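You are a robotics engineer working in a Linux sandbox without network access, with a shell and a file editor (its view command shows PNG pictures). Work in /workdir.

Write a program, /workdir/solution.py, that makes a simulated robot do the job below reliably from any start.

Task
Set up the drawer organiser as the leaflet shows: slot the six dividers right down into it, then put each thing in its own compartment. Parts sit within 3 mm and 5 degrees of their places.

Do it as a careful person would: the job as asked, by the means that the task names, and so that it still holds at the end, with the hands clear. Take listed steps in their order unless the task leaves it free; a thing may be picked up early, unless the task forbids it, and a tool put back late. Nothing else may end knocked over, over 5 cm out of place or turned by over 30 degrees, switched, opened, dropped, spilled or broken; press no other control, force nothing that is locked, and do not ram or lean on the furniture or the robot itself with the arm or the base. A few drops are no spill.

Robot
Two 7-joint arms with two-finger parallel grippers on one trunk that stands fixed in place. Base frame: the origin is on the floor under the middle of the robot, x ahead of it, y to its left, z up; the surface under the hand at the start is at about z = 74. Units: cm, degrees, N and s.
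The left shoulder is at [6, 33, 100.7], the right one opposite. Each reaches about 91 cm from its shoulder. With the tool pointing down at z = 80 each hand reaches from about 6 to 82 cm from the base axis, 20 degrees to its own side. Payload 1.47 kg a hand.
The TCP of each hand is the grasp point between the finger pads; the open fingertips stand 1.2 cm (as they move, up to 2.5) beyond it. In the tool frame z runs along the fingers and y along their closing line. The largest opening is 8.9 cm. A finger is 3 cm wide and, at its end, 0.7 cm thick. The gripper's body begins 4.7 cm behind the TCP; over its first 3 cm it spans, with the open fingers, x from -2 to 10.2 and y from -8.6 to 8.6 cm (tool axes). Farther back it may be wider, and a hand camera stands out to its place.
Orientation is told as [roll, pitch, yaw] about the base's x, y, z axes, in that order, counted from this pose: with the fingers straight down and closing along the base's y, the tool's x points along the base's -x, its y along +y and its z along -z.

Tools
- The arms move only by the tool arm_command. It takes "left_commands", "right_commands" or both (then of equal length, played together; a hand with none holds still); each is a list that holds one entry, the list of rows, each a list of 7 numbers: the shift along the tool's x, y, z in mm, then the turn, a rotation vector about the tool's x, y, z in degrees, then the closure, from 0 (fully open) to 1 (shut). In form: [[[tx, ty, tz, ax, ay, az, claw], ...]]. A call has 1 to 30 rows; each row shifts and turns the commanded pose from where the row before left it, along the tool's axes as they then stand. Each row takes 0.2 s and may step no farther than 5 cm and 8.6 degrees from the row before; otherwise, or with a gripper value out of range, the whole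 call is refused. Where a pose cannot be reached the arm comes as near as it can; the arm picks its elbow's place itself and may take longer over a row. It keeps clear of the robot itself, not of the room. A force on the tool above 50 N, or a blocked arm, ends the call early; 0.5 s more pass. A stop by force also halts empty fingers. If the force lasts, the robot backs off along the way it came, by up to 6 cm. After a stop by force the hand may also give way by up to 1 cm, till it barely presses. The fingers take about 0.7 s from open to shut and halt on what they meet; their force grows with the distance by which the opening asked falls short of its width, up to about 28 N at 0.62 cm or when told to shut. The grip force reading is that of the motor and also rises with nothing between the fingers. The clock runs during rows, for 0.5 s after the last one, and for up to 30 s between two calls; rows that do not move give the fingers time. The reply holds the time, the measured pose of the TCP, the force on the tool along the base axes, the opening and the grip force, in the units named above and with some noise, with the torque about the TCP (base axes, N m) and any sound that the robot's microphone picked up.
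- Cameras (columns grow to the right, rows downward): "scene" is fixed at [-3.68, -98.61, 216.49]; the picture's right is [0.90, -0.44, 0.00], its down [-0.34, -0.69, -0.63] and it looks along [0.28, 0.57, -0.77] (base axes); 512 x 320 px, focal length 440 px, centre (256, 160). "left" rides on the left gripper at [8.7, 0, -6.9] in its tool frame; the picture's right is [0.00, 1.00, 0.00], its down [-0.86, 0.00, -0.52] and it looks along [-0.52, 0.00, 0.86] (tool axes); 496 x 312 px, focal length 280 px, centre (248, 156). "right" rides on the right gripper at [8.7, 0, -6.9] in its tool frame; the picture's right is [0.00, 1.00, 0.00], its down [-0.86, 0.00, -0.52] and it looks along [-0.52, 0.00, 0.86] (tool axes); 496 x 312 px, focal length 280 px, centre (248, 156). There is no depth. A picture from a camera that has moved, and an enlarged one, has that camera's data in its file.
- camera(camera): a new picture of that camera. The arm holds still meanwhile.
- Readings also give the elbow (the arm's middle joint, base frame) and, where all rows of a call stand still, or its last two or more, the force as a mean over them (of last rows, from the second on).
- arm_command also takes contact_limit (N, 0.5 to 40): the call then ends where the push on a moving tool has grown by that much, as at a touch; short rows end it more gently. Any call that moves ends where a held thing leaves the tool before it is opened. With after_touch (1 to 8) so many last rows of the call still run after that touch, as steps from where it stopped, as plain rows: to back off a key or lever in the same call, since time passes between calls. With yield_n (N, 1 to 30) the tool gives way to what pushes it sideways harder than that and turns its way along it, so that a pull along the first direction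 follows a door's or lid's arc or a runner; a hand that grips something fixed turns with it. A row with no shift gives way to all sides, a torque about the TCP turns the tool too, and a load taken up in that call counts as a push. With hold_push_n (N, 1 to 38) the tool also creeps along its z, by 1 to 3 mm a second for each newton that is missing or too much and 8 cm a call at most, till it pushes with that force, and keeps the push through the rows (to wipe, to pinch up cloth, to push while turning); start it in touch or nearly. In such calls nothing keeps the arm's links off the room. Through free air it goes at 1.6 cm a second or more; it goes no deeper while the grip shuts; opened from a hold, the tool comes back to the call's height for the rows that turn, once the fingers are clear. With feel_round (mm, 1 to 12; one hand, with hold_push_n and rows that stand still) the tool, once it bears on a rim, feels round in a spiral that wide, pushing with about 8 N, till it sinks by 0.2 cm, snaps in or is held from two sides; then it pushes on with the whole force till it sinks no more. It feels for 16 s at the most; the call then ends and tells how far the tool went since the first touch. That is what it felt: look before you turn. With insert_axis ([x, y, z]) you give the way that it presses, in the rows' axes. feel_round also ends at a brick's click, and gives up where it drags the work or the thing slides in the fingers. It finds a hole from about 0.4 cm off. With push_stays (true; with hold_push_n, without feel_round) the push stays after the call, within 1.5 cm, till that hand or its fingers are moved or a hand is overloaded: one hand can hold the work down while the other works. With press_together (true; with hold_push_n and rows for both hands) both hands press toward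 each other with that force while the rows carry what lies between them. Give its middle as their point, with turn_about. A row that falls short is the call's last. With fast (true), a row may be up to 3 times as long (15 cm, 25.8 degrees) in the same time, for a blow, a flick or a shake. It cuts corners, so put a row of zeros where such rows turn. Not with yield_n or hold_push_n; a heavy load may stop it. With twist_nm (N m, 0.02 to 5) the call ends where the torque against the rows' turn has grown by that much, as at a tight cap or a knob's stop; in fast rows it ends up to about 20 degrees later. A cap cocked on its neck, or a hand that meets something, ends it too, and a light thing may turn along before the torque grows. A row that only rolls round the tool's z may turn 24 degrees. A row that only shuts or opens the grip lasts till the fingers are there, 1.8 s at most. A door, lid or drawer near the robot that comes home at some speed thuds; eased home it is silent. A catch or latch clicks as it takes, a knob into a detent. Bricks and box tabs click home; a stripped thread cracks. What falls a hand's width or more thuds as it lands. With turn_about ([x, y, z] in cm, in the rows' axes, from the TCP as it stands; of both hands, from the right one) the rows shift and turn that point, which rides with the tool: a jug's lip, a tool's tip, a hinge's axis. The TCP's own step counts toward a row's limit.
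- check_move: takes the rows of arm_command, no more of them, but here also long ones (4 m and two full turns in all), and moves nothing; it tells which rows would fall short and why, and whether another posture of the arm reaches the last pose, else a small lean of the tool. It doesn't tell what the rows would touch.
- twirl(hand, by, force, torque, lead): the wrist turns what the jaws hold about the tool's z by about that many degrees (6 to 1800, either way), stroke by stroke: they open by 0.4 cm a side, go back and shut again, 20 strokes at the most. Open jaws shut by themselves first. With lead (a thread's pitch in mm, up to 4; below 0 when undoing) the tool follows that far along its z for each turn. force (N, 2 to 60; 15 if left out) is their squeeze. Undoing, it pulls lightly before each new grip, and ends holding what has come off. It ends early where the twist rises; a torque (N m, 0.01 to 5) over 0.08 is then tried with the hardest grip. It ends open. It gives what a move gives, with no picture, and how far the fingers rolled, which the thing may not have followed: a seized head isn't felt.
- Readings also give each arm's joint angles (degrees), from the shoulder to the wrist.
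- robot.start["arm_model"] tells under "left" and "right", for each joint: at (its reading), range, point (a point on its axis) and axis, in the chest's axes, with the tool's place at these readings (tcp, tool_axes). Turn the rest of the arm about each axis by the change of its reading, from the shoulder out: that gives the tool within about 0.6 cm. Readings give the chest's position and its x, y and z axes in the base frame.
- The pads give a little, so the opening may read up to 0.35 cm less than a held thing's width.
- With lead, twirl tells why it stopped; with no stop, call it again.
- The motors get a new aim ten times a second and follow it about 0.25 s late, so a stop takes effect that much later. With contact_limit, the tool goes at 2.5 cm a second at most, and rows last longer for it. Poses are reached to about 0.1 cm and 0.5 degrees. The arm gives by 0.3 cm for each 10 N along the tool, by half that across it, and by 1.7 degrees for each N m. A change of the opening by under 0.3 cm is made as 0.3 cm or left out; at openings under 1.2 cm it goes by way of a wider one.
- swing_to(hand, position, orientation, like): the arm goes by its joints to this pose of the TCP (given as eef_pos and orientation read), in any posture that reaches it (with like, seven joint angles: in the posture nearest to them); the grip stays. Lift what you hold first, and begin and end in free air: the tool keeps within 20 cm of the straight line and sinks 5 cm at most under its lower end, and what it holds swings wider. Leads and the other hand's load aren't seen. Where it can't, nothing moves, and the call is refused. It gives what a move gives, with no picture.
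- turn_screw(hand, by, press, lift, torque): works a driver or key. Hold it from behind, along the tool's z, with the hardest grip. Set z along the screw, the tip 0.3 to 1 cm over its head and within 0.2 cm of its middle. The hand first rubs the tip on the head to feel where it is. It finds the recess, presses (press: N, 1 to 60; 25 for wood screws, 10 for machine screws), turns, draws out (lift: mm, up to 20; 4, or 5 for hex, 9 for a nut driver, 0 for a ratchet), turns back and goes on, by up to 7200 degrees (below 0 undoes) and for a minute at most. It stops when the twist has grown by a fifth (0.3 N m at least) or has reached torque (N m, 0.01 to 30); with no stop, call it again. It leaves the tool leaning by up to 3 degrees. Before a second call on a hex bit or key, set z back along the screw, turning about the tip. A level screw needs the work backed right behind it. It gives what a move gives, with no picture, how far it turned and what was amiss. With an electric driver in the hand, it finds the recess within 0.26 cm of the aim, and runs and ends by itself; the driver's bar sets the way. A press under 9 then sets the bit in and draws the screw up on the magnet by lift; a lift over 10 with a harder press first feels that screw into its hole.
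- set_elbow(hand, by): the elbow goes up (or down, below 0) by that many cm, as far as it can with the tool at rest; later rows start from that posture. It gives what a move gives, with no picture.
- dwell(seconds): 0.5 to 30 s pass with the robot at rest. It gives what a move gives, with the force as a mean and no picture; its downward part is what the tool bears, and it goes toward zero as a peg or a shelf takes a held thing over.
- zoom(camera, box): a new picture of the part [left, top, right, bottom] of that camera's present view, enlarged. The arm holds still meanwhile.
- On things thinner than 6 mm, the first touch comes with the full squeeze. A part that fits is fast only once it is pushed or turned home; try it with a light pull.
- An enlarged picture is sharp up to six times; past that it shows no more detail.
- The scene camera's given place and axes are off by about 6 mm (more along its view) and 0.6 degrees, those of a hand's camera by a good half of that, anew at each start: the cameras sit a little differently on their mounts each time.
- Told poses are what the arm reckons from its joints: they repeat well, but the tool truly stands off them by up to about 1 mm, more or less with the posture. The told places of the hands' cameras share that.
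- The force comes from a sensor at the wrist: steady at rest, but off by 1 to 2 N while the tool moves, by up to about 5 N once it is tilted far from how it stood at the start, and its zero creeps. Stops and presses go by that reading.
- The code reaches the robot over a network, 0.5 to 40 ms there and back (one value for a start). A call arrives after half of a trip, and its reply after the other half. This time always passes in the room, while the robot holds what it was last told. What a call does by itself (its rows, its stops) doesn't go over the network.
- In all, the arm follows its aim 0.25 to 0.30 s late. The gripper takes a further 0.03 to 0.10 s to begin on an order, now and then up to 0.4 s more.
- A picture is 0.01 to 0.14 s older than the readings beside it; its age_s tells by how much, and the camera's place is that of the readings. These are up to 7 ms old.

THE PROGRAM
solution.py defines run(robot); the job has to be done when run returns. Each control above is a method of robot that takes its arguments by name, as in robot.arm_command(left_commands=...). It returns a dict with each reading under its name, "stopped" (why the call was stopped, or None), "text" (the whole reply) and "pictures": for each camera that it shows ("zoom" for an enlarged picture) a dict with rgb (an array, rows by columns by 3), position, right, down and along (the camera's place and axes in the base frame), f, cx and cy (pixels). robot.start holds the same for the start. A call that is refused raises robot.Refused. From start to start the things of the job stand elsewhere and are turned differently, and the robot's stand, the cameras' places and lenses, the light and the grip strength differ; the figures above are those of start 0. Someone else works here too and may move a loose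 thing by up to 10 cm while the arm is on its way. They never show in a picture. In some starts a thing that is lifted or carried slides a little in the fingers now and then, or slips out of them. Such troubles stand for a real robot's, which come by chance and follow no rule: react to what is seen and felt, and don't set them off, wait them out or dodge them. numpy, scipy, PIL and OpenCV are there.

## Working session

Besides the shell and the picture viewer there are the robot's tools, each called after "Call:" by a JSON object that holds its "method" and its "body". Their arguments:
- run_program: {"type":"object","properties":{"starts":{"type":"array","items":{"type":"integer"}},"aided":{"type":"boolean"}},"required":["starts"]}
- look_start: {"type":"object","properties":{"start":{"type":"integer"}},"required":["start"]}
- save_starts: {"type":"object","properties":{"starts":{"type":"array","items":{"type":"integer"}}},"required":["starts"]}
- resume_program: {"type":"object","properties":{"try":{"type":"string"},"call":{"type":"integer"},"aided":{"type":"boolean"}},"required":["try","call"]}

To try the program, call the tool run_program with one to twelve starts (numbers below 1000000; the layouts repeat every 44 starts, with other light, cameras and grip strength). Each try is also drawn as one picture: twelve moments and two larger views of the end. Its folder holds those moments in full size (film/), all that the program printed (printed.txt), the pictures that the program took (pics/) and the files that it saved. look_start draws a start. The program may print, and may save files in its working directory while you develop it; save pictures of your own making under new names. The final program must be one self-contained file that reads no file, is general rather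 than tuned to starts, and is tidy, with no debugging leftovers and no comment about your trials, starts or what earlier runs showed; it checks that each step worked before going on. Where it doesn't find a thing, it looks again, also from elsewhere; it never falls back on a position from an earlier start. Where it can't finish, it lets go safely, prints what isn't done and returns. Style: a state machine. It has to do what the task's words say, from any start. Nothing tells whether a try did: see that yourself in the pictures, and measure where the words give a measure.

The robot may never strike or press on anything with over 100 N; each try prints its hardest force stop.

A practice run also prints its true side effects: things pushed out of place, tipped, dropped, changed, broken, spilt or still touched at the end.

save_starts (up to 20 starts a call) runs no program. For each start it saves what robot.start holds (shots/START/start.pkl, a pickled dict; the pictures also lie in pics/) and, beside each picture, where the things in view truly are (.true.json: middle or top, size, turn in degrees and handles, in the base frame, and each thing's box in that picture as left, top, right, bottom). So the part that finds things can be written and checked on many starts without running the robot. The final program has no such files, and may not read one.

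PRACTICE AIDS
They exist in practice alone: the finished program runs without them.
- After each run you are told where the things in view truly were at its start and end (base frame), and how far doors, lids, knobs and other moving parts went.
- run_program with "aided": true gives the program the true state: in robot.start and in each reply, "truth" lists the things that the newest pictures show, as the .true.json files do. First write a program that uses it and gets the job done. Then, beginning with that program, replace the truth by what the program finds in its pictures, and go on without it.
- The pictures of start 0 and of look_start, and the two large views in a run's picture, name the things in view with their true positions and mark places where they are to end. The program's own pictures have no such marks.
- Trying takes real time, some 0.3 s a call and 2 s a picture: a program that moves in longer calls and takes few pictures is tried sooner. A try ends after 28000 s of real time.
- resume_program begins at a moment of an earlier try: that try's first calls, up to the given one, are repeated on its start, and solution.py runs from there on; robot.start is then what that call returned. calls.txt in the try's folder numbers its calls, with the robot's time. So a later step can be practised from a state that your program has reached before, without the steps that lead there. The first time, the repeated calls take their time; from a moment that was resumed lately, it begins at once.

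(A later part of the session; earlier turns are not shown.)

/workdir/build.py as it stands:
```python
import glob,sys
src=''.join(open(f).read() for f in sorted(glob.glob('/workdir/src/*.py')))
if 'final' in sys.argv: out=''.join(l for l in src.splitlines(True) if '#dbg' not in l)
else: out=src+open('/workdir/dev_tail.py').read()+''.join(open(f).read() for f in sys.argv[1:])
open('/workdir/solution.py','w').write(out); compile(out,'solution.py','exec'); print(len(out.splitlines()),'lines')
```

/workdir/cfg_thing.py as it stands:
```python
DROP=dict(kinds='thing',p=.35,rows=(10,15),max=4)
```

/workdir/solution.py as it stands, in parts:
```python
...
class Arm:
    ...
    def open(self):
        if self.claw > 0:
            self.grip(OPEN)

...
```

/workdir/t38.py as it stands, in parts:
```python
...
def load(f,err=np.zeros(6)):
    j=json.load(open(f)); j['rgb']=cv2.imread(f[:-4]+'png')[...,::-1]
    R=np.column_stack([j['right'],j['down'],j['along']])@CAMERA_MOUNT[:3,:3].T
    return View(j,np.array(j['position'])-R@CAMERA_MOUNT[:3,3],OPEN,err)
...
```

```bash
cd /workdir; python build.py cfg_thing.py tail_drop.py; python -c "print([s%44 for s in (315,353,358,371,378,381)])"
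```

```text
1909 lines
[7, 1, 6, 19, 26, 29]
```

Call:
{"method": "run_program", "body": {"starts": [315,353,358,371,378,381], "aided": true}}

```text
start 315: the program ran to its end; ended at 1434 s after 706 calls; force stops 0; side effects: none; picture: runs/035_start315/film.png
truly, at the start (base frame, cm): drawer organiser middle [53.7, 11.7, 75.8], turned -86.0 degrees; long divider middle [59.5, 48.5, 76.0], turned 0.0 degrees; long divider middle [59.5, 45.3, 76.0], turned 0.0 degrees; cross divider middle [59.5, 42.1, 76.0], turned 0.0 degrees; cross divider middle [59.5, 38.9, 76.0], turned 0.0 degrees; cross divider middle [59.5, 35.7, 76.0], turned 0.0 degrees; short divider middle [59.5, 32.5, 76.0], turned 0.0 degrees; memo cube middle [58.3, -24.5, 76.5], turned -98.0 degrees; staple box middle [73.0, -1.7, 76.1], turned -87.0 degrees; paper clip tub middle [48.7, -31.5, 76.4], turned -92.0 degrees; hole punch middle [68.0, -13.3, 76.6], turned -2.0 degrees; address stamp middle [58.4, -31.9, 77.3], turned -72.0 degrees; correction fluid bottle middle [73.0, 5.3, 77.7], turned -90.0 degrees; battery carton middle [48.8, -22.3, 77.0], turned -104.0 degrees; paste pot middle [74.6, 18.1, 77.0], turned 44.0 degrees; block rubber middle [67.0, -31.1, 75.4], turned -15.0 degrees
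truly, at the end (base frame, cm): drawer organiser middle [53.7, 11.6, 75.8], turned -87.0 degrees; long divider middle [51.1, 11.4, 75.9], turned -87.0 degrees; long divider middle [56.2, 11.7, 75.9], turned -87.0 degrees; cross divider middle [53.4, 14.8, 75.9], turned 4.0 degrees; cross divider middle [53.8, 8.4, 75.9], turned 4.0 degrees; cross divider middle [53.2, 19.6, 75.9], turned 4.0 degrees; short divider middle [57.2, 3.8, 75.9], turned 3.0 degrees; memo cube middle [47.0, 22.4, 76.6], turned -87.0 degrees; staple box middle [47.3, 16.8, 76.2], turned -86.0 degrees; paper clip tub middle [47.6, 11.3, 76.5], turned -90.0 degrees; hole punch middle [48.1, 2.5, 76.7], turned 94.0 degrees; address stamp middle [53.0, 22.8, 77.4], turned -86.0 degrees; correction fluid bottle middle [53.3, 17.2, 77.8], turned -83.0 degrees; battery carton middle [53.7, 11.7, 77.1], turned -87.0 degrees; paste pot middle [54.0, 6.0, 77.1], turned 32.0 degrees; block rubber middle [54.3, 0.4, 75.5], turned -86.0 degrees
Slot: the left hand was stopped: stopped in row 5 (left hand): the held thing left the tool; the commanded pose is now the measured one
Place: the left hand was stopped: forced drop in row 10
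Place: the right hand was stopped: forced drop in row 10
Place: the right hand was stopped: forced drop in row 10
All parts are in their places.

start 353: the program ran to its end; ended at 1673 s after 837 calls; force stops 0; side effects: none; picture: runs/035_start353/film.png
truly, at the start (base frame, cm): drawer organiser middle [47.7, 16.5, 75.8], turned -91.0 degrees; long divider middle [54.5, 53.5, 76.0], turned 0.0 degrees; long divider middle [54.5, 50.3, 76.0], turned 0.0 degrees; cross divider middle [54.5, 47.1, 76.0], turned 0.0 degrees; cross divider middle [54.5, 43.9, 76.0], turned 0.0 degrees; cross divider middle [54.5, 40.7, 76.0], turned 0.0 degrees; short divider middle [54.5, 37.5, 76.0], turned 0.0 degrees; memo cube middle [53.7, -16.0, 76.5], turned -81.0 degrees; staple box middle [68.0, 3.3, 76.1], turned -87.0 degrees; paper clip tub middle [44.3, -25.2, 76.4], turned -90.0 degrees; hole punch middle [62.8, -6.2, 76.6], turned 0.0 degrees; address stamp middle [54.0, -25.2, 77.3], turned -70.0 degrees; correction fluid bottle middle [68.0, 10.3, 77.7], turned -90.0 degrees; battery carton middle [42.7, -14.3, 77.0], turned 169.0 degrees; paste pot middle [68.0, 24.3, 77.0], turned -90.0 degrees; block rubber middle [63.8, -24.8, 75.4], turned -115.0 degrees
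truly, at the end (base frame, cm): drawer organiser middle [47.9, 16.4, 75.8], turned -91.0 degrees; long divider middle [45.3, 16.5, 75.9], turned -91.0 degrees; long divider middle [50.5, 16.4, 75.9], turned -91.0 degrees; cross divider middle [48.0, 19.6, 75.9], turned -1.0 degrees; cross divider middle [48.1, 24.4, 75.9], turned -1.0 degrees; cross divider middle [47.8, 13.2, 75.9], turned -1.0 degrees; short divider middle [50.7, 8.3, 75.9], turned -1.0 degrees; memo cube middle [42.1, 27.7, 76.6], turned -91.0 degrees; staple box middle [42.0, 22.2, 76.2], turned 89.0 degrees; paper clip tub middle [42.0, 16.7, 76.5], turned -91.0 degrees; hole punch middle [41.6, 7.7, 76.7], turned 88.0 degrees; address stamp middle [48.1, 27.6, 77.4], turned -92.0 degrees; correction fluid bottle middle [48.1, 22.0, 77.8], turned -83.0 degrees; battery carton middle [47.8, 16.6, 77.1], turned -92.0 degrees; paste pot middle [47.7, 10.8, 77.1], turned -92.0 degrees; block rubber middle [47.7, 5.1, 75.5], turned -91.0 degrees
Slot: the long divider is not to be seen in the fingers
Place: the left hand was stopped: forced drop in row 11
Place: the right hand was stopped: forced drop in row 13
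Place: the right hand was stopped: forced drop in row 13
Pick: the correction fluid bottle is not where it was
Place: the left hand was stopped: forced drop in row 13
All parts are in their places.

start 358: the program ran to its end; ended at 1545 s after 759 calls; force stops 0; side effects: none; picture: runs/035_start358/film.png
truly, at the start (base frame, cm): drawer organiser middle [42.9, 15.1, 75.8], turned -93.0 degrees; long divider middle [47.5, 54.4, 76.0], turned -1.0 degrees; long divider middle [47.5, 51.2, 76.0], turned -1.0 degrees; cross divider middle [47.5, 48.0, 76.0], turned -1.0 degrees; cross divider middle [47.4, 44.8, 76.0], turned -1.0 degrees; cross divider middle [47.4, 41.6, 76.0], turned -1.0 degrees; short divider middle [47.4, 38.4, 76.0], turned -1.0 degrees; memo cube middle [46.7, -17.1, 76.5], turned -79.0 degrees; staple box middle [63.0, 3.3, 76.1], turned -87.0 degrees; paper clip tub middle [37.7, -26.7, 76.4], turned -88.0 degrees; hole punch middle [55.4, -7.0, 76.6], turned 2.0 degrees; address stamp middle [47.3, -26.3, 77.3], turned -68.0 degrees; correction fluid bottle middle [61.9, 8.4, 77.7], turned -87.0 degrees; battery carton middle [37.0, -17.5, 77.0], turned -100.0 degrees; paste pot middle [63.0, 24.3, 77.0], turned -90.0 degrees; block rubber middle [57.1, -25.6, 75.4], turned -113.0 degrees
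truly, at the end (base frame, cm): drawer organiser middle [42.8, 15.1, 75.8], turned -93.0 degrees; long divider middle [45.4, 14.9, 75.9], turned -93.0 degrees; long divider middle [40.2, 15.2, 75.9], turned -93.0 degrees; cross divider middle [42.9, 18.3, 75.9], turned -3.0 degrees; cross divider middle [43.2, 23.0, 75.9], turned -3.0 degrees; cross divider middle [42.6, 11.9, 75.9], turned -3.0 degrees; short divider middle [45.4, 6.9, 75.9], turned -3.0 degrees; memo cube middle [37.4, 26.6, 76.6], turned -94.0 degrees; staple box middle [37.1, 20.9, 76.2], turned -94.0 degrees; paper clip tub middle [36.7, 15.4, 76.5], turned -90.0 degrees; hole punch middle [36.2, 6.6, 76.7], turned 87.0 degrees; address stamp middle [43.4, 26.2, 77.4], turned -92.0 degrees; correction fluid bottle middle [43.1, 20.7, 77.8], turned -90.0 degrees; battery carton middle [42.8, 15.0, 77.1], turned -93.0 degrees; paste pot middle [56.1, 24.7, 75.7], turned -4.0 degrees; block rubber middle [42.1, 3.9, 75.5], turned -93.0 degrees
Place: the left hand was stopped: forced drop in row 10
Place: the right hand was stopped: forced drop in row 14
Place: the left hand was stopped: forced drop in row 14
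Decide: there is no way to grip the paste pot
Decide: there is no way to grip the paste pot
Place: the right hand was stopped: forced drop in row 11
Decide: there is no way to grip the paste pot
Decide: there is no way to grip the paste pot
Decide: there is no way to grip the paste pot
Not done: paste pot

start 371: the program ran to its end; ended at 1882 s after 893 calls; force stops 0; side effects: none; picture: runs/035_start371/film.png
truly, at the start (base frame, cm): drawer organiser middle [40.0, 14.0, 75.8], turned -92.0 degrees; long divider middle [44.5, 48.5, 76.0], turned 0.0 degrees; long divider middle [44.5, 45.3, 76.0], turned 0.0 degrees; cross divider middle [44.5, 42.1, 76.0], turned 0.0 degrees; cross divider middle [44.5, 38.9, 76.0], turned 0.0 degrees; cross divider middle [44.5, 35.7, 76.0], turned 0.0 degrees; short divider middle [44.5, 32.5, 76.0], turned 0.0 degrees; memo cube middle [41.1, -18.5, 76.5], turned 7.0 degrees; staple box middle [58.0, -1.7, 76.1], turned -87.0 degrees; hole punch middle [52.8, -11.2, 76.6], turned 0.0 degrees; address stamp middle [41.5, -30.6, 77.3], turned 8.0 degrees; correction fluid bottle middle [58.0, 5.3, 77.7], turned -90.0 degrees; battery carton middle [34.0, -21.0, 77.0], turned -102.0 degrees; paste pot middle [58.0, 19.3, 77.0], turned -90.0 degrees; block rubber middle [47.6, -29.5, 75.4], turned -85.0 degrees; washi tape roll middle [52.4, -21.4, 75.9], turned -117.0 degrees
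truly, at the end (base frame, cm): drawer organiser middle [40.1, 13.9, 75.8], turned -92.0 degrees; long divider middle [42.7, 13.8, 75.9], turned -92.0 degrees; long divider middle [37.5, 14.0, 75.9], turned -92.0 degrees; cross divider middle [40.1, 17.1, 75.9], turned -2.0 degrees; cross divider middle [40.0, 10.8, 75.9], turned -2.0 degrees; cross divider middle [40.4, 21.9, 75.9], turned -2.0 degrees; short divider middle [42.9, 5.8, 75.9], turned -2.0 degrees; memo cube middle [34.5, 25.4, 76.6], turned -2.0 degrees; staple box middle [34.2, 19.8, 76.2], turned -92.0 degrees; paper clip tub middle [34.1, 14.2, 76.5], turned -103.0 degrees; hole punch middle [33.8, 5.5, 76.7], turned 89.0 degrees; address stamp middle [40.3, 25.3, 77.4], turned 88.0 degrees; correction fluid bottle middle [40.2, 20.6, 77.9], turned 165.0 degrees; battery carton middle [40.1, 13.9, 77.1], turned -92.0 degrees; paste pot middle [39.8, 8.3, 77.1], turned -94.0 degrees; block rubber middle [39.6, 2.8, 75.5], turned -93.0 degrees
Slot: the left hand was stopped: stopped in row 5 (left hand): the held thing left the tool; the commanded pose is now the measured one
Place: the right hand was stopped: forced drop in row 12
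Place: the right hand was stopped: forced drop in row 12
Place: the right hand was stopped: forced drop in row 11
Place: the left hand was stopped: forced drop in row 14
Decide: there is no way to grip the correction fluid bottle
Decide: there is no way to grip the correction fluid bottle
Decide: there is no way to grip the correction fluid bottle
Decide: there is no way to grip the correction fluid bottle
Decide: there is no way to grip the correction fluid bottle
Not done: correction fluid bottle

start 378: the program ran to its end; ended at 1363 s after 694 calls; force stops 0; side effects: none; picture: runs/035_start378/film.png
truly, at the start (base frame, cm): drawer organiser middle [38.2, 1.2, 75.8], turned -93.0 degrees; long divider middle [41.6, 38.7, 76.0], turned -1.0 degrees; long divider middle [41.6, 35.5, 76.0], turned -1.0 degrees; cross divider middle [41.5, 32.3, 76.0], turned -1.0 degrees; cross divider middle [41.5, 29.1, 76.0], turned -1.0 degrees; cross divider middle [41.5, 25.9, 76.0], turned -1.0 degrees; short divider middle [41.4, 22.7, 76.0], turned -1.0 degrees; memo cube middle [42.2, -31.7, 76.5], turned -79.0 degrees; staple box middle [58.0, -11.7, 76.1], turned -87.0 degrees; paper clip tub middle [33.2, -41.3, 76.4], turned -88.0 degrees; hole punch middle [50.9, -21.5, 76.6], turned 2.0 degrees; address stamp middle [40.7, -40.2, 77.3], turned 114.0 degrees; correction fluid bottle middle [58.0, -4.7, 77.7], turned -90.0 degrees; battery carton middle [32.5, -32.1, 77.0], turned -100.0 degrees; paste pot middle [58.0, 9.3, 77.0], turned -90.0 degrees; block rubber middle [49.4, -38.8, 75.4], turned 88.0 degrees
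truly, at the end (base frame, cm): drawer organiser middle [38.2, 1.0, 75.8], turned -92.0 degrees; long divider middle [35.7, 1.1, 75.9], turned -92.0 degrees; long divider middle [40.8, 0.8, 75.9], turned -92.0 degrees; cross divider middle [38.6, 9.0, 75.9], turned -2.0 degrees; cross divider middle [38.1, -2.2, 75.9], turned -2.0 degrees; cross divider middle [38.4, 4.2, 75.9], turned -2.0 degrees; short divider middle [41.0, -7.2, 75.9], turned -2.0 degrees; memo cube middle [32.7, 12.4, 76.6], turned -2.0 degrees; staple box middle [32.5, 6.9, 76.2], turned -90.0 degrees; paper clip tub middle [32.3, 1.3, 76.5], turned -74.0 degrees; hole punch middle [31.9, -7.6, 76.7], turned 88.0 degrees; address stamp middle [38.7, 12.1, 77.4], turned -92.0 degrees; correction fluid bottle middle [38.4, 6.7, 77.8], turned -92.0 degrees; battery carton middle [38.2, 0.9, 77.1], turned -92.0 degrees; paste pot middle [38.0, -4.5, 77.1], turned -92.0 degrees; block rubber middle [37.8, -10.2, 75.5], turned 88.0 degrees
Place: the left hand was stopped: forced drop in row 10
Place: the right hand was stopped: forced drop in row 12
Place: the right hand was stopped: forced drop in row 13
All parts are in their places.

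start 381: the program ran to its end; ended at 1472 s after 740 calls; force stops 0; side effects: none; picture: runs/035_start381/film.png
truly, at the start (base frame, cm): drawer organiser middle [39.4, 7.2, 75.8], turned -91.0 degrees; long divider middle [44.5, 43.5, 76.0], turned 0.0 degrees; long divider middle [44.5, 40.3, 76.0], turned 0.0 degrees; cross divider middle [44.5, 37.1, 76.0], turned 0.0 degrees; cross divider middle [44.5, 33.9, 76.0], turned 0.0 degrees; cross divider middle [44.5, 30.7, 76.0], turned 0.0 degrees; short divider middle [44.5, 27.5, 76.0], turned 0.0 degrees; memo cube middle [43.7, -26.0, 76.5], turned -81.0 degrees; staple box middle [58.0, -6.7, 76.1], turned -87.0 degrees; paper clip tub middle [34.3, -35.2, 76.4], turned -90.0 degrees; hole punch middle [52.8, -16.2, 76.6], turned 0.0 degrees; address stamp middle [41.4, -36.8, 77.3], turned 101.0 degrees; correction fluid bottle middle [58.0, 0.3, 77.7], turned -90.0 degrees; battery carton middle [34.0, -26.0, 77.0], turned -102.0 degrees; paste pot middle [56.3, 15.5, 77.0], turned 67.0 degrees; block rubber middle [53.8, -34.8, 75.4], turned -115.0 degrees
truly, at the end (base frame, cm): drawer organiser middle [39.5, 7.1, 75.8], turned -92.0 degrees; long divider middle [42.1, 7.0, 75.9], turned -92.0 degrees; long divider middle [36.9, 7.2, 75.9], turned -92.0 degrees; cross divider middle [39.7, 15.1, 75.9], turned -2.0 degrees; cross divider middle [39.6, 10.3, 75.9], turned -1.0 degrees; cross divider middle [39.4, 3.9, 75.9], turned -2.0 degrees; short divider middle [42.4, -1.0, 75.9], turned -2.0 degrees; staple box middle [33.7, 12.9, 76.2], turned -93.0 degrees; paper clip tub middle [33.5, 7.2, 76.5], turned -32.0 degrees; hole punch middle [33.1, -1.5,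 76.7], turned 88.0 degrees; address stamp middle [39.9, 18.3, 77.4], turned 88.0 degrees; correction fluid bottle middle [39.6, 12.8, 77.8], turned -92.0 degrees; battery carton middle [39.5, 7.1, 77.1], turned -92.0 degrees; paste pot middle [39.3, 1.5, 77.1], turned 89.0 degrees; block rubber middle [39.1, -4.1, 75.5], turned -89.0 degrees; washi tape roll middle [45.8, 18.2, 76.0], turned -41.0 degrees
Place: the left hand was stopped: forced drop in row 11
Place: the right hand was stopped: forced drop in row 13
Place: the right hand was stopped: forced drop in row 12
Place: the left hand was stopped: forced drop in row 10
Pick: the paste pot is not where it was
All parts are in their places.
```

```bash
cd /workdir; OMP_NUM_THREADS=1 python score.py 035; for s in 315 353 358 371 378 381; do echo "== $s"; grep -E "TROUBLE|DROPPED|fallen|in slots|HAND_OVER" runs/035_start$s/log.txt | cut -c1-170; done
```

```text
035_start315 wall 1939 mean 0.8 max 1.6 nudges 0 blocked 0 troubles 4 []
035_start353 wall 2061 mean 0.8 max 2.2 nudges 4 blocked 1 troubles 6 ['battery carton 2.2mm -1deg z-0.0 t0', 'paper clip tub 1.8mm 0deg z0.0 t0']
035_start358 wall 2058 mean 13.4 max 203.9 nudges 1 blocked 0 troubles 9 ['block rubber 1.1mm 0deg z0.0 t180', 'paste pot 203.9mm 0deg z-1.4 t87']
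035_start371 wall 2364 mean 1.5 max 11.1 nudges 1 blocked 1 troubles 10 ['washi tape roll 0.4mm 0deg z0.0 t180', 'address stamp 3.0mm 0deg z0.0 t0', 'correction fluid bottle 11.1mm 0deg z0.1 t66', 'hole punch 1.7mm 1deg z0.0 t0']
035_start378 wall 1849 mean 0.8 max 1.1 nudges 1 blocked 1 troubles 3 ['staple box 0.8mm 2deg z0.0 t0']
035_start381 wall 1874 mean 0.5 max 1.4 nudges 2 blocked 1 troubles 5 ['block rubber 0.2mm 3deg z0.0 t0']
== 315
c112 f116 TROUBLE the left hand was stopped: stopped in row 5 (left hand): the held thing left the tool; the commanded pose is now the measured one
c132 f122 in slots cross divider fit(<53.16 19.96 74.21|0.0 0.1 3.35> s0.16 n543) TRUE-[6.34 15.73 0.39] yaw -3 tilt 0
c132 f138 fallen cross divider fit(<59.43 35.70 74.67|0.0 -0.0 -0.25> s0.78 n1550) tilt 0.00 TRUE-[0.07 0.00 -0.07] yaw 0 tilt 0
c278 f221 DROPPED stamp tin row 10
c278 f221 TROUBLE the left hand was stopped: forced drop in row 10
c291 f239 fallen stamp tin fit(<68.99 7.98 75.04|5.1 -10.4 152.00> s0.79 n531) tilt 11.55 
c390 f309 DROPPED twine spool row 10
c390 f309 TROUBLE the right hand was stopped: forced drop in row 10
c409 f326 fallen twine spool fit(<52.82 -12.00 76.93|-10.7 -81.4 -66.26> s0.72 n675) tilt 81.51 
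c417 f328 == HAND_OVER twine spool 869.80 wall 1342
c476 f365 DROPPED block rubber row 10
c476 f365 TROUBLE the right hand was stopped: forced drop in row 10
c497 f383 fallen block rubber fit(<64.08 -23.81 74.49|0.0 -0.0 147.64> s0.93 n248) tilt 0.00 TRUE-[0.02 0.01 -0.09] yaw 0 tilt 0
== 353
c81 f110 TROUBLE the long divider is not to be seen in the fingers
c105 f116 in slots long divider fit(<45.25 16.57 74.27|0.0 -0.4 -91.55> s0.16 n296) TRUE-[5.15 -0.18 0.23] yaw -0 tilt 0
c105 f132 fallen long divider fit(<54.56 53.58 74.65|-0.0 -0.0 0.10> s0.75 n2144) tilt 0.00 TRUE-[-0.06 0.02 -0.05] yaw -0 tilt 0
c297 f247 DROPPED stamp tin row 11
c297 f247 TROUBLE the left hand was stopped: forced drop in row 11
c310 f265 fallen stamp tin fit(<63.77 11.69 75.08|2.5 -12.9 168.99> s0.79 n477) tilt 13.13 
c423 f341 DROPPED rubber band tub row 13
c423 f341 TROUBLE the right hand was stopped: forced drop in row 13
c440 f358 fallen rubber band tub fit(<53.35 12.67 77.29|-2.5 8.9 -110.69> s0.81 n727) tilt 9.26 
c522 f411 DROPPED battery carton row 13
c522 f411 TROUBLE the right hand was stopped: forced drop in row 13
c539 f428 fallen battery carton fit(<46.13 -2.68 76.79|-99.5 0.2 -159.72> s0.91 n480) tilt 99.50 TRUE-[-0.02 -0.02 -0.06] yaw -0 tilt 99
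c551 f430 == HAND_OVER battery carton 1089.70 wall 1549
c618 f471 TROUBLE the correction fluid bottle is not where it was
c671 f498 DROPPED staple box row 13
c671 f498 TROUBLE the left hand was stopped: forced drop in row 13
c684 f516 fallen staple box fit(<55.06 10.99 79.37|-90.0 0.0 -178.90> s0.70 n560) tilt 90.00 TRUE-[0.00 0.01 -0.07] yaw 88 tilt 90
c695 f518 == HAND_OVER staple box 1380.00 wall 1807
== 358
c257 f197 DROPPED stamp tin row 10
c257 f197 TROUBLE the left hand was stopped: forced drop in row 10
c270 f212 fallen stamp tin fit(<57.00 14.26 74.83|-2.9 17.0 175.11> s0.78 n561) tilt 17.26 
c412 f305 DROPPED block rubber row 14
c412 f305 TROUBLE the right hand was stopped: forced drop in row 14
c433 f320 fallen block rubber fit(<44.96 -10.47 76.26|90.0 -0.0 126.25> s0.96 n265) tilt 90.00 TRUE-[0.03 -0.02 -0.06] yaw -0 tilt 90
c444 f322 == HAND_OVER block rubber 868.10 wall 1305
c481 f341 DROPPED paste pot row 14
c481 f341 TROUBLE the left hand was stopped: forced drop in row 14
c494 f359 fallen paste pot fit(<56.34 27.23 75.79|12.6 90.0 -85.11> s0.67 n288) tilt 89.99 TRUE-[0.11 0.05 -0.09] yaw 0 tilt 87
c494 f359 TROUBLE there is no way to grip the paste pot
c509 f375 fallen paste pot fit(<56.39 27.24 75.80|98.0 90.0 0.00> s0.65 n358) tilt 90.00 TRUE-[0.07 0.03 -0.10] yaw 0 tilt 87
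c509 f375 TROUBLE there is no way to grip the paste pot
c526 f380 DROPPED battery carton row 11
c526 f380 TROUBLE the right hand was stopped: forced drop in row 11
c545 f396 fallen battery carton fit(<38.25 -7.40 74.40|0.0 0.0 82.44> s0.83 n796) tilt 0.00 TRUE-[0.05 0.00 0.00] yaw -0 tilt 0
c712 f528 fallen paste pot fit(<56.39 27.24 75.78|98.0 90.0 0.00> s0.69 n359) tilt 90.00 TRUE-[0.07 0.04 -0.08] yaw 0 tilt 87
c712 f528 TROUBLE there is no way to grip the paste pot
c729 f543 fallen paste pot fit(<56.38 27.24 75.78|98.0 90.0 0.00> s0.71 n359) tilt 90.00 TRUE-[0.09 0.03 -0.08] yaw 0 tilt 87
c729 f543 TROUBLE there is no way to grip the paste pot
c745 f560 fallen paste pot fit(<56.38 27.25 75.78|97.9 90.0 0.00> s0.65 n357) tilt 90.00 TRUE-[0.08 0.02 -0.08] yaw 0 tilt 87
c745 f560 TROUBLE there is no way to grip the paste pot
== 371
c74 f100 TROUBLE the left hand was stopped: stopped in row 5 (left hand): the held thing left the tool; the commanded pose is now the measured one
c94 f106 in slots long divider fit(<37.71 14.06 74.27|0.0 -0.0 -91.89> s0.19 n476) TRUE-[4.89 -0.16 0.23] yaw -0 tilt 0
c94 f122 fallen long divider fit(<44.53 45.31 74.65|-0.0 -0.0 0.20> s0.64 n2208) tilt 0.00 TRUE-[-0.03 -0.01 -0.05] yaw -0 tilt 0
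c310 f251 DROPPED washi tape roll row 12
c310 f251 TROUBLE the right hand was stopped: forced drop in row 12
c329 f269 fallen washi tape roll fit(<50.49 -3.20 75.65|-37.6 9.5 -165.62> s0.97 n282) tilt 38.56 TRUE-[-0.02 -0.07 -0.03] yaw 0 tilt 141
c432 f339 DROPPED block rubber row 12
c432 f339 TROUBLE the right hand was stopped: forced drop in row 12
c453 f358 fallen block rubber fit(<44.98 -17.37 76.25|90.0 -0.0 95.11> s0.97 n240) tilt 90.00 TRUE-[0.02 -0.02 -0.05] yaw -0 tilt 90
c464 f360 == HAND_OVER block rubber 934.10 wall 1418
c530 f396 DROPPED battery carton row 11
c530 f396 TROUBLE the right hand was stopped: forced drop in row 11
c549 f414 fallen battery carton fit(<35.75 -11.53 74.41|-0.0 -0.0 -96.08> s0.94 n788) tilt 0.00 TRUE-[-0.05 0.03 -0.01] yaw 0 tilt 0
c609 f450 DROPPED correction fluid bottle row 14
c609 f450 TROUBLE the left hand was stopped: forced drop in row 14
c622 f466 fallen correction fluid bottle fit(<40.02 17.07 77.90|79.4 -5.6 178.62> s0.49 n305) tilt 79.41 TRUE-[0.04 0.29 -0.61] yaw 0 tilt 66
c695 f500 fallen correction fluid bottle fit(<31.37 -1.21 77.10|90.0 0.0 -13.24> s0.24 n255) tilt 90.00 TRUE-[9.59 25.03 0.80] yaw 0 tilt 66
c708 f515 fallen correction fluid bottle fit(<40.16 20.28 77.75|-123.8 -45.7 -155.49> s0.61 n140) tilt 112.85 TRUE-[0.10 3.36 1.43] yaw 0 tilt 66
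c708 f515 TROUBLE there is no way to grip the correction fluid bottle
c724 f533 fallen correction fluid bottle fit(<40.13 17.60 76.62|-42.2 58.0 40.95> s0.75 n296) tilt 66.89 TRUE-[-0.04 -0.04 -0.02] yaw 0 tilt 66
c724 f533 TROUBLE there is no way to grip the correction fluid bottle
c855 f625 fallen correction fluid bottle fit(<40.14 17.64 76.65|-42.2 58.0 40.95> s0.79 n302) tilt 66.89 TRUE-[-0.05 -0.08 -0.04] yaw 0 tilt 66
c855 f625 TROUBLE there is no way to grip the correction fluid bottle
c867 f643 fallen correction fluid bottle fit(<40.15 17.65 76.65|-42.2 58.0 40.95> s0.80 n301) tilt 66.89 TRUE-[-0.06 -0.08 -0.05] yaw 0 tilt 66
c867 f643 TROUBLE there is no way to grip the correction fluid bottle
c881 f659 fallen correction fluid bottle fit(<40.12 17.67 76.68|-49.9 51.9 31.49> s0.79 n305) tilt 66.58 TRUE-[-0.03 -0.10 -0.09] yaw 0 tilt 66
c881 f659 TROUBLE there is no way to grip the correction fluid bottle
== 378
c259 f207 DROPPED stamp tin row 10
c259 f207 TROUBLE the left hand was stopped: forced drop in row 10
c275 f225 fallen stamp tin fit(<51.99 -0.50 74.80|-6.4 15.3 159.87> s0.79 n515) tilt 16.58 
c477 f369 DROPPED address stamp row 12
c477 f369 TROUBLE the right hand was stopped: forced drop in row 12
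c498 f387 fallen address stamp fit(<38.16 -23.00 77.48|-179.2 69.0 -78.11> s0.70 n413) tilt 110.96 TRUE-[-0.14 0.04 0.06] yaw -1 tilt 111
c509 f389 == HAND_OVER address stamp 989.00 wall 1489
c642 f476 DROPPED hole punch row 13
c642 f476 TROUBLE the right hand was stopped: forced drop in row 13
c661 f495 fallen hole punch fit(<41.69 -21.03 74.64|5.2 -3.3 32.33> s0.74 n961) tilt 6.17 TRUE-[-0.08 0.07 0.17] yaw -0 tilt 6
== 381
c245 f207 DROPPED stamp tin row 14
c245 f207 TROUBLE the left hand was stopped: forced drop in row 11
c258 f226 fallen stamp tin fit(<49.32 3.28 77.57|-0.0 0.0 176.38> s0.77 n632) tilt 0.00 
c295 f245 DROPPED washi tape roll row 13
c295 f245 TROUBLE the right hand was stopped: forced drop in row 13
c314 f264 fallen washi tape roll fit(<50.92 -10.02 75.24|-0.0 -0.0 -17.35> s0.87 n697) tilt 0.00 
c391 f317 DROPPED rubber band tub row 12
c391 f317 TROUBLE the right hand was stopped: forced drop in row 12
c410 f336 fallen rubber band tub fit(<43.39 -5.27 79.10|-0.0 -0.0 -0.77> s0.76 n807) tilt 0.00 
c478 f378 DROPPED paste pot row 10
c478 f378 TROUBLE the left hand was stopped: forced drop in row 10
c491 f392 fallen paste pot fit(<53.15 5.23 76.36|-90.0 0.0 -95.57> s0.59 n396) tilt 90.01 TRUE-[-0.04 -0.08 0.14] yaw 0 tilt 98
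c496 f394 TROUBLE the paste pot is not where it was
c513 f411 fallen paste pot fit(<53.15 5.13 76.77|148.3 82.4 143.97> s0.74 n396) tilt 96.48 TRUE-[-0.02 -0.05 0.02] yaw 0 tilt 98
c522 f413 == HAND_OVER paste pot 1048.60 wall 1491
```

```bash
cd /workdir; python build.py final; cp -r src src_035; cat t28.py; awk 'length>128' solution.py | wc -l; grep -cE "note\(|#dbg|truth" solution.py; python - <<'EOF'
import pickle,glob
R=pickle.load(open('/workdir/runs/035_start358/rec.pkl','rb'))
print([ (i,f[0],f[2],len(f[1])) for i,f in enumerate(R['fits']) if i in (359,375,528)])
EOF
OMP_NUM_THREADS=1 python rp.py x1 035_start358 359 528 035_start371 533 625
```

```text
1784 lines
from t22 import *
from multiprocessing import Pool
import pickle
cv2.setNumThreads(1)
L=pickle.load(open('located.pkl','rb'))
class R: 
    start=pickle.load(open('shots/0/start.pkl','rb'))
def one(j):
    name,i,frame,sup,bad=L[j]; g=Run(name).get(i); kind=g['kind']
    link=Link(R); arms=Arm(link,'left'),Arm(link,'right')
    box=g['others'][0][1]; u,v,turn=[p[1:] for p in LEAFLET if p[0] is kind][-1]
    if kind in DIVIDERS:
        for k,u,v,turn in LEAFLET:
            if k is kind and not any(norm((f-box@pose((u,v,FLOOR)))[:3,3])<.3 and s is kind.solids for s,f in g['others']): break
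    part=Part(kind,pose((u,v,FLOOR),turn),frame)
    t0=time.time(); part.frame=frame=levelled(g['views'],kind,Fit(frame,sup,99),g['others']).frame; p=Planner(arms,part,box,g['others'],ROOMY).plan() or Planner(arms,part,box,g['others'],TIGHT).plan(); dt=time.time()-t0
    txt='%d %s:%d %s t%.0f z%.1f %s %.1fs '%(j,name[9:],i,kind.name[:9],tilt_of(frame),put(frame,kind.middle)[2]-74,fmt(put(inv(box),put(frame,kind.middle))[:2]),dt)
    if p is None: txt+='NONE'
    while p:
        txt+=' > %s w%.1f %s'%(p.arm.name[0],p.hold.width,np.round(p.pick[3:]).astype(int))+(' BAY'*(p.goal is not None and p.goal is not part.goal)); p=p.then
    return txt
if __name__=='__main__':
    sel=[j for j in range(len(L))] if len(sys.argv)<2 else eval(sys.argv[1])
    for t in Pool(2).imap(one,sel): print(t,flush=True)
0
0
[(359, 'fit', 'PASTE', 5), (375, 'fit', 'PASTE', 5), (528, 'fit', 'PASTE', 5)]
```

Call:
{"method": "run_program", "body": {"starts": [400]}}

```text
start 400: the program ran to its end; ended at 1091 s after 598 calls; force stops 0; side effects: none; picture: runs/036_start400/film.png
truly, at the start (base frame, cm): drawer organiser middle [48.9, 18.0, 75.8], turned -91.0 degrees; long divider middle [54.8, 53.7, 76.0], turned 0.0 degrees; long divider middle [54.8, 50.5, 76.0], turned 0.0 degrees; cross divider middle [54.8, 47.3, 76.0], turned 0.0 degrees; cross divider middle [54.9, 44.1, 76.0], turned 0.0 degrees; cross divider middle [54.9, 40.9, 76.0], turned 0.0 degrees; short divider middle [54.9, 37.7, 76.0], turned 0.0 degrees; memo cube middle [57.0, -16.9, 76.5], turned -82.0 degrees; staple box middle [68.0, 3.3, 76.1], turned -87.0 degrees; paper clip tub middle [44.3, -25.2, 76.4], turned -90.0 degrees; hole punch middle [62.8, -6.2, 76.6], turned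 0.0 degrees; address stamp middle [56.3, -26.8, 77.3], turned -159.0 degrees; correction fluid bottle middle [69.6, 9.2, 77.7], turned -162.0 degrees; battery carton middle [44.0, -16.0, 77.0], turned -102.0 degrees; paste pot middle [68.0, 24.3, 77.0], turned -90.0 degrees; block rubber middle [63.8, -24.8, 75.4], turned -115.0 degrees
truly, at the end (base frame, cm): drawer organiser middle [48.9, 18.0, 75.8], turned -92.0 degrees; long divider middle [46.3, 18.1, 75.9], turned -92.0 degrees; long divider middle [51.5, 17.9, 75.9], turned -92.0 degrees; cross divider middle [48.7, 14.8, 75.9], turned -2.0 degrees; cross divider middle [49.1, 26.0, 75.9], turned -2.0 degrees; cross divider middle [49.0, 21.2, 75.9], turned -1.0 degrees; short divider middle [51.7, 9.9, 75.9], turned -2.0 degrees; memo cube middle [43.2, 29.4, 76.6], turned -92.0 degrees; staple box middle [43.1, 23.8, 76.2], turned -92.0 degrees; paper clip tub middle [42.9, 18.1, 76.5], turned -92.0 degrees; hole punch middle [42.5, 9.4, 76.7], turned 88.0 degrees; address stamp middle [49.3, 29.2, 77.4], turned -92.0 degrees; correction fluid bottle middle [49.1, 23.6, 77.8], turned -166.0 degrees; battery carton middle [48.9, 18.0, 77.1], turned -91.0 degrees; paste pot middle [48.7, 12.4, 77.1], turned -92.0 degrees; washi tape roll middle [55.2, 29.1, 76.0], turned -17.0 degrees
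All parts are in their places.
```

```bash
cd /workdir; cp solution.py solution_036.py; md5sum solution.py; grep -cE "note\(|#dbg|truth|DROP" solution.py
```

```text
28f354bdb16c9bce4b688e94ec7accbe  solution.py
0
```

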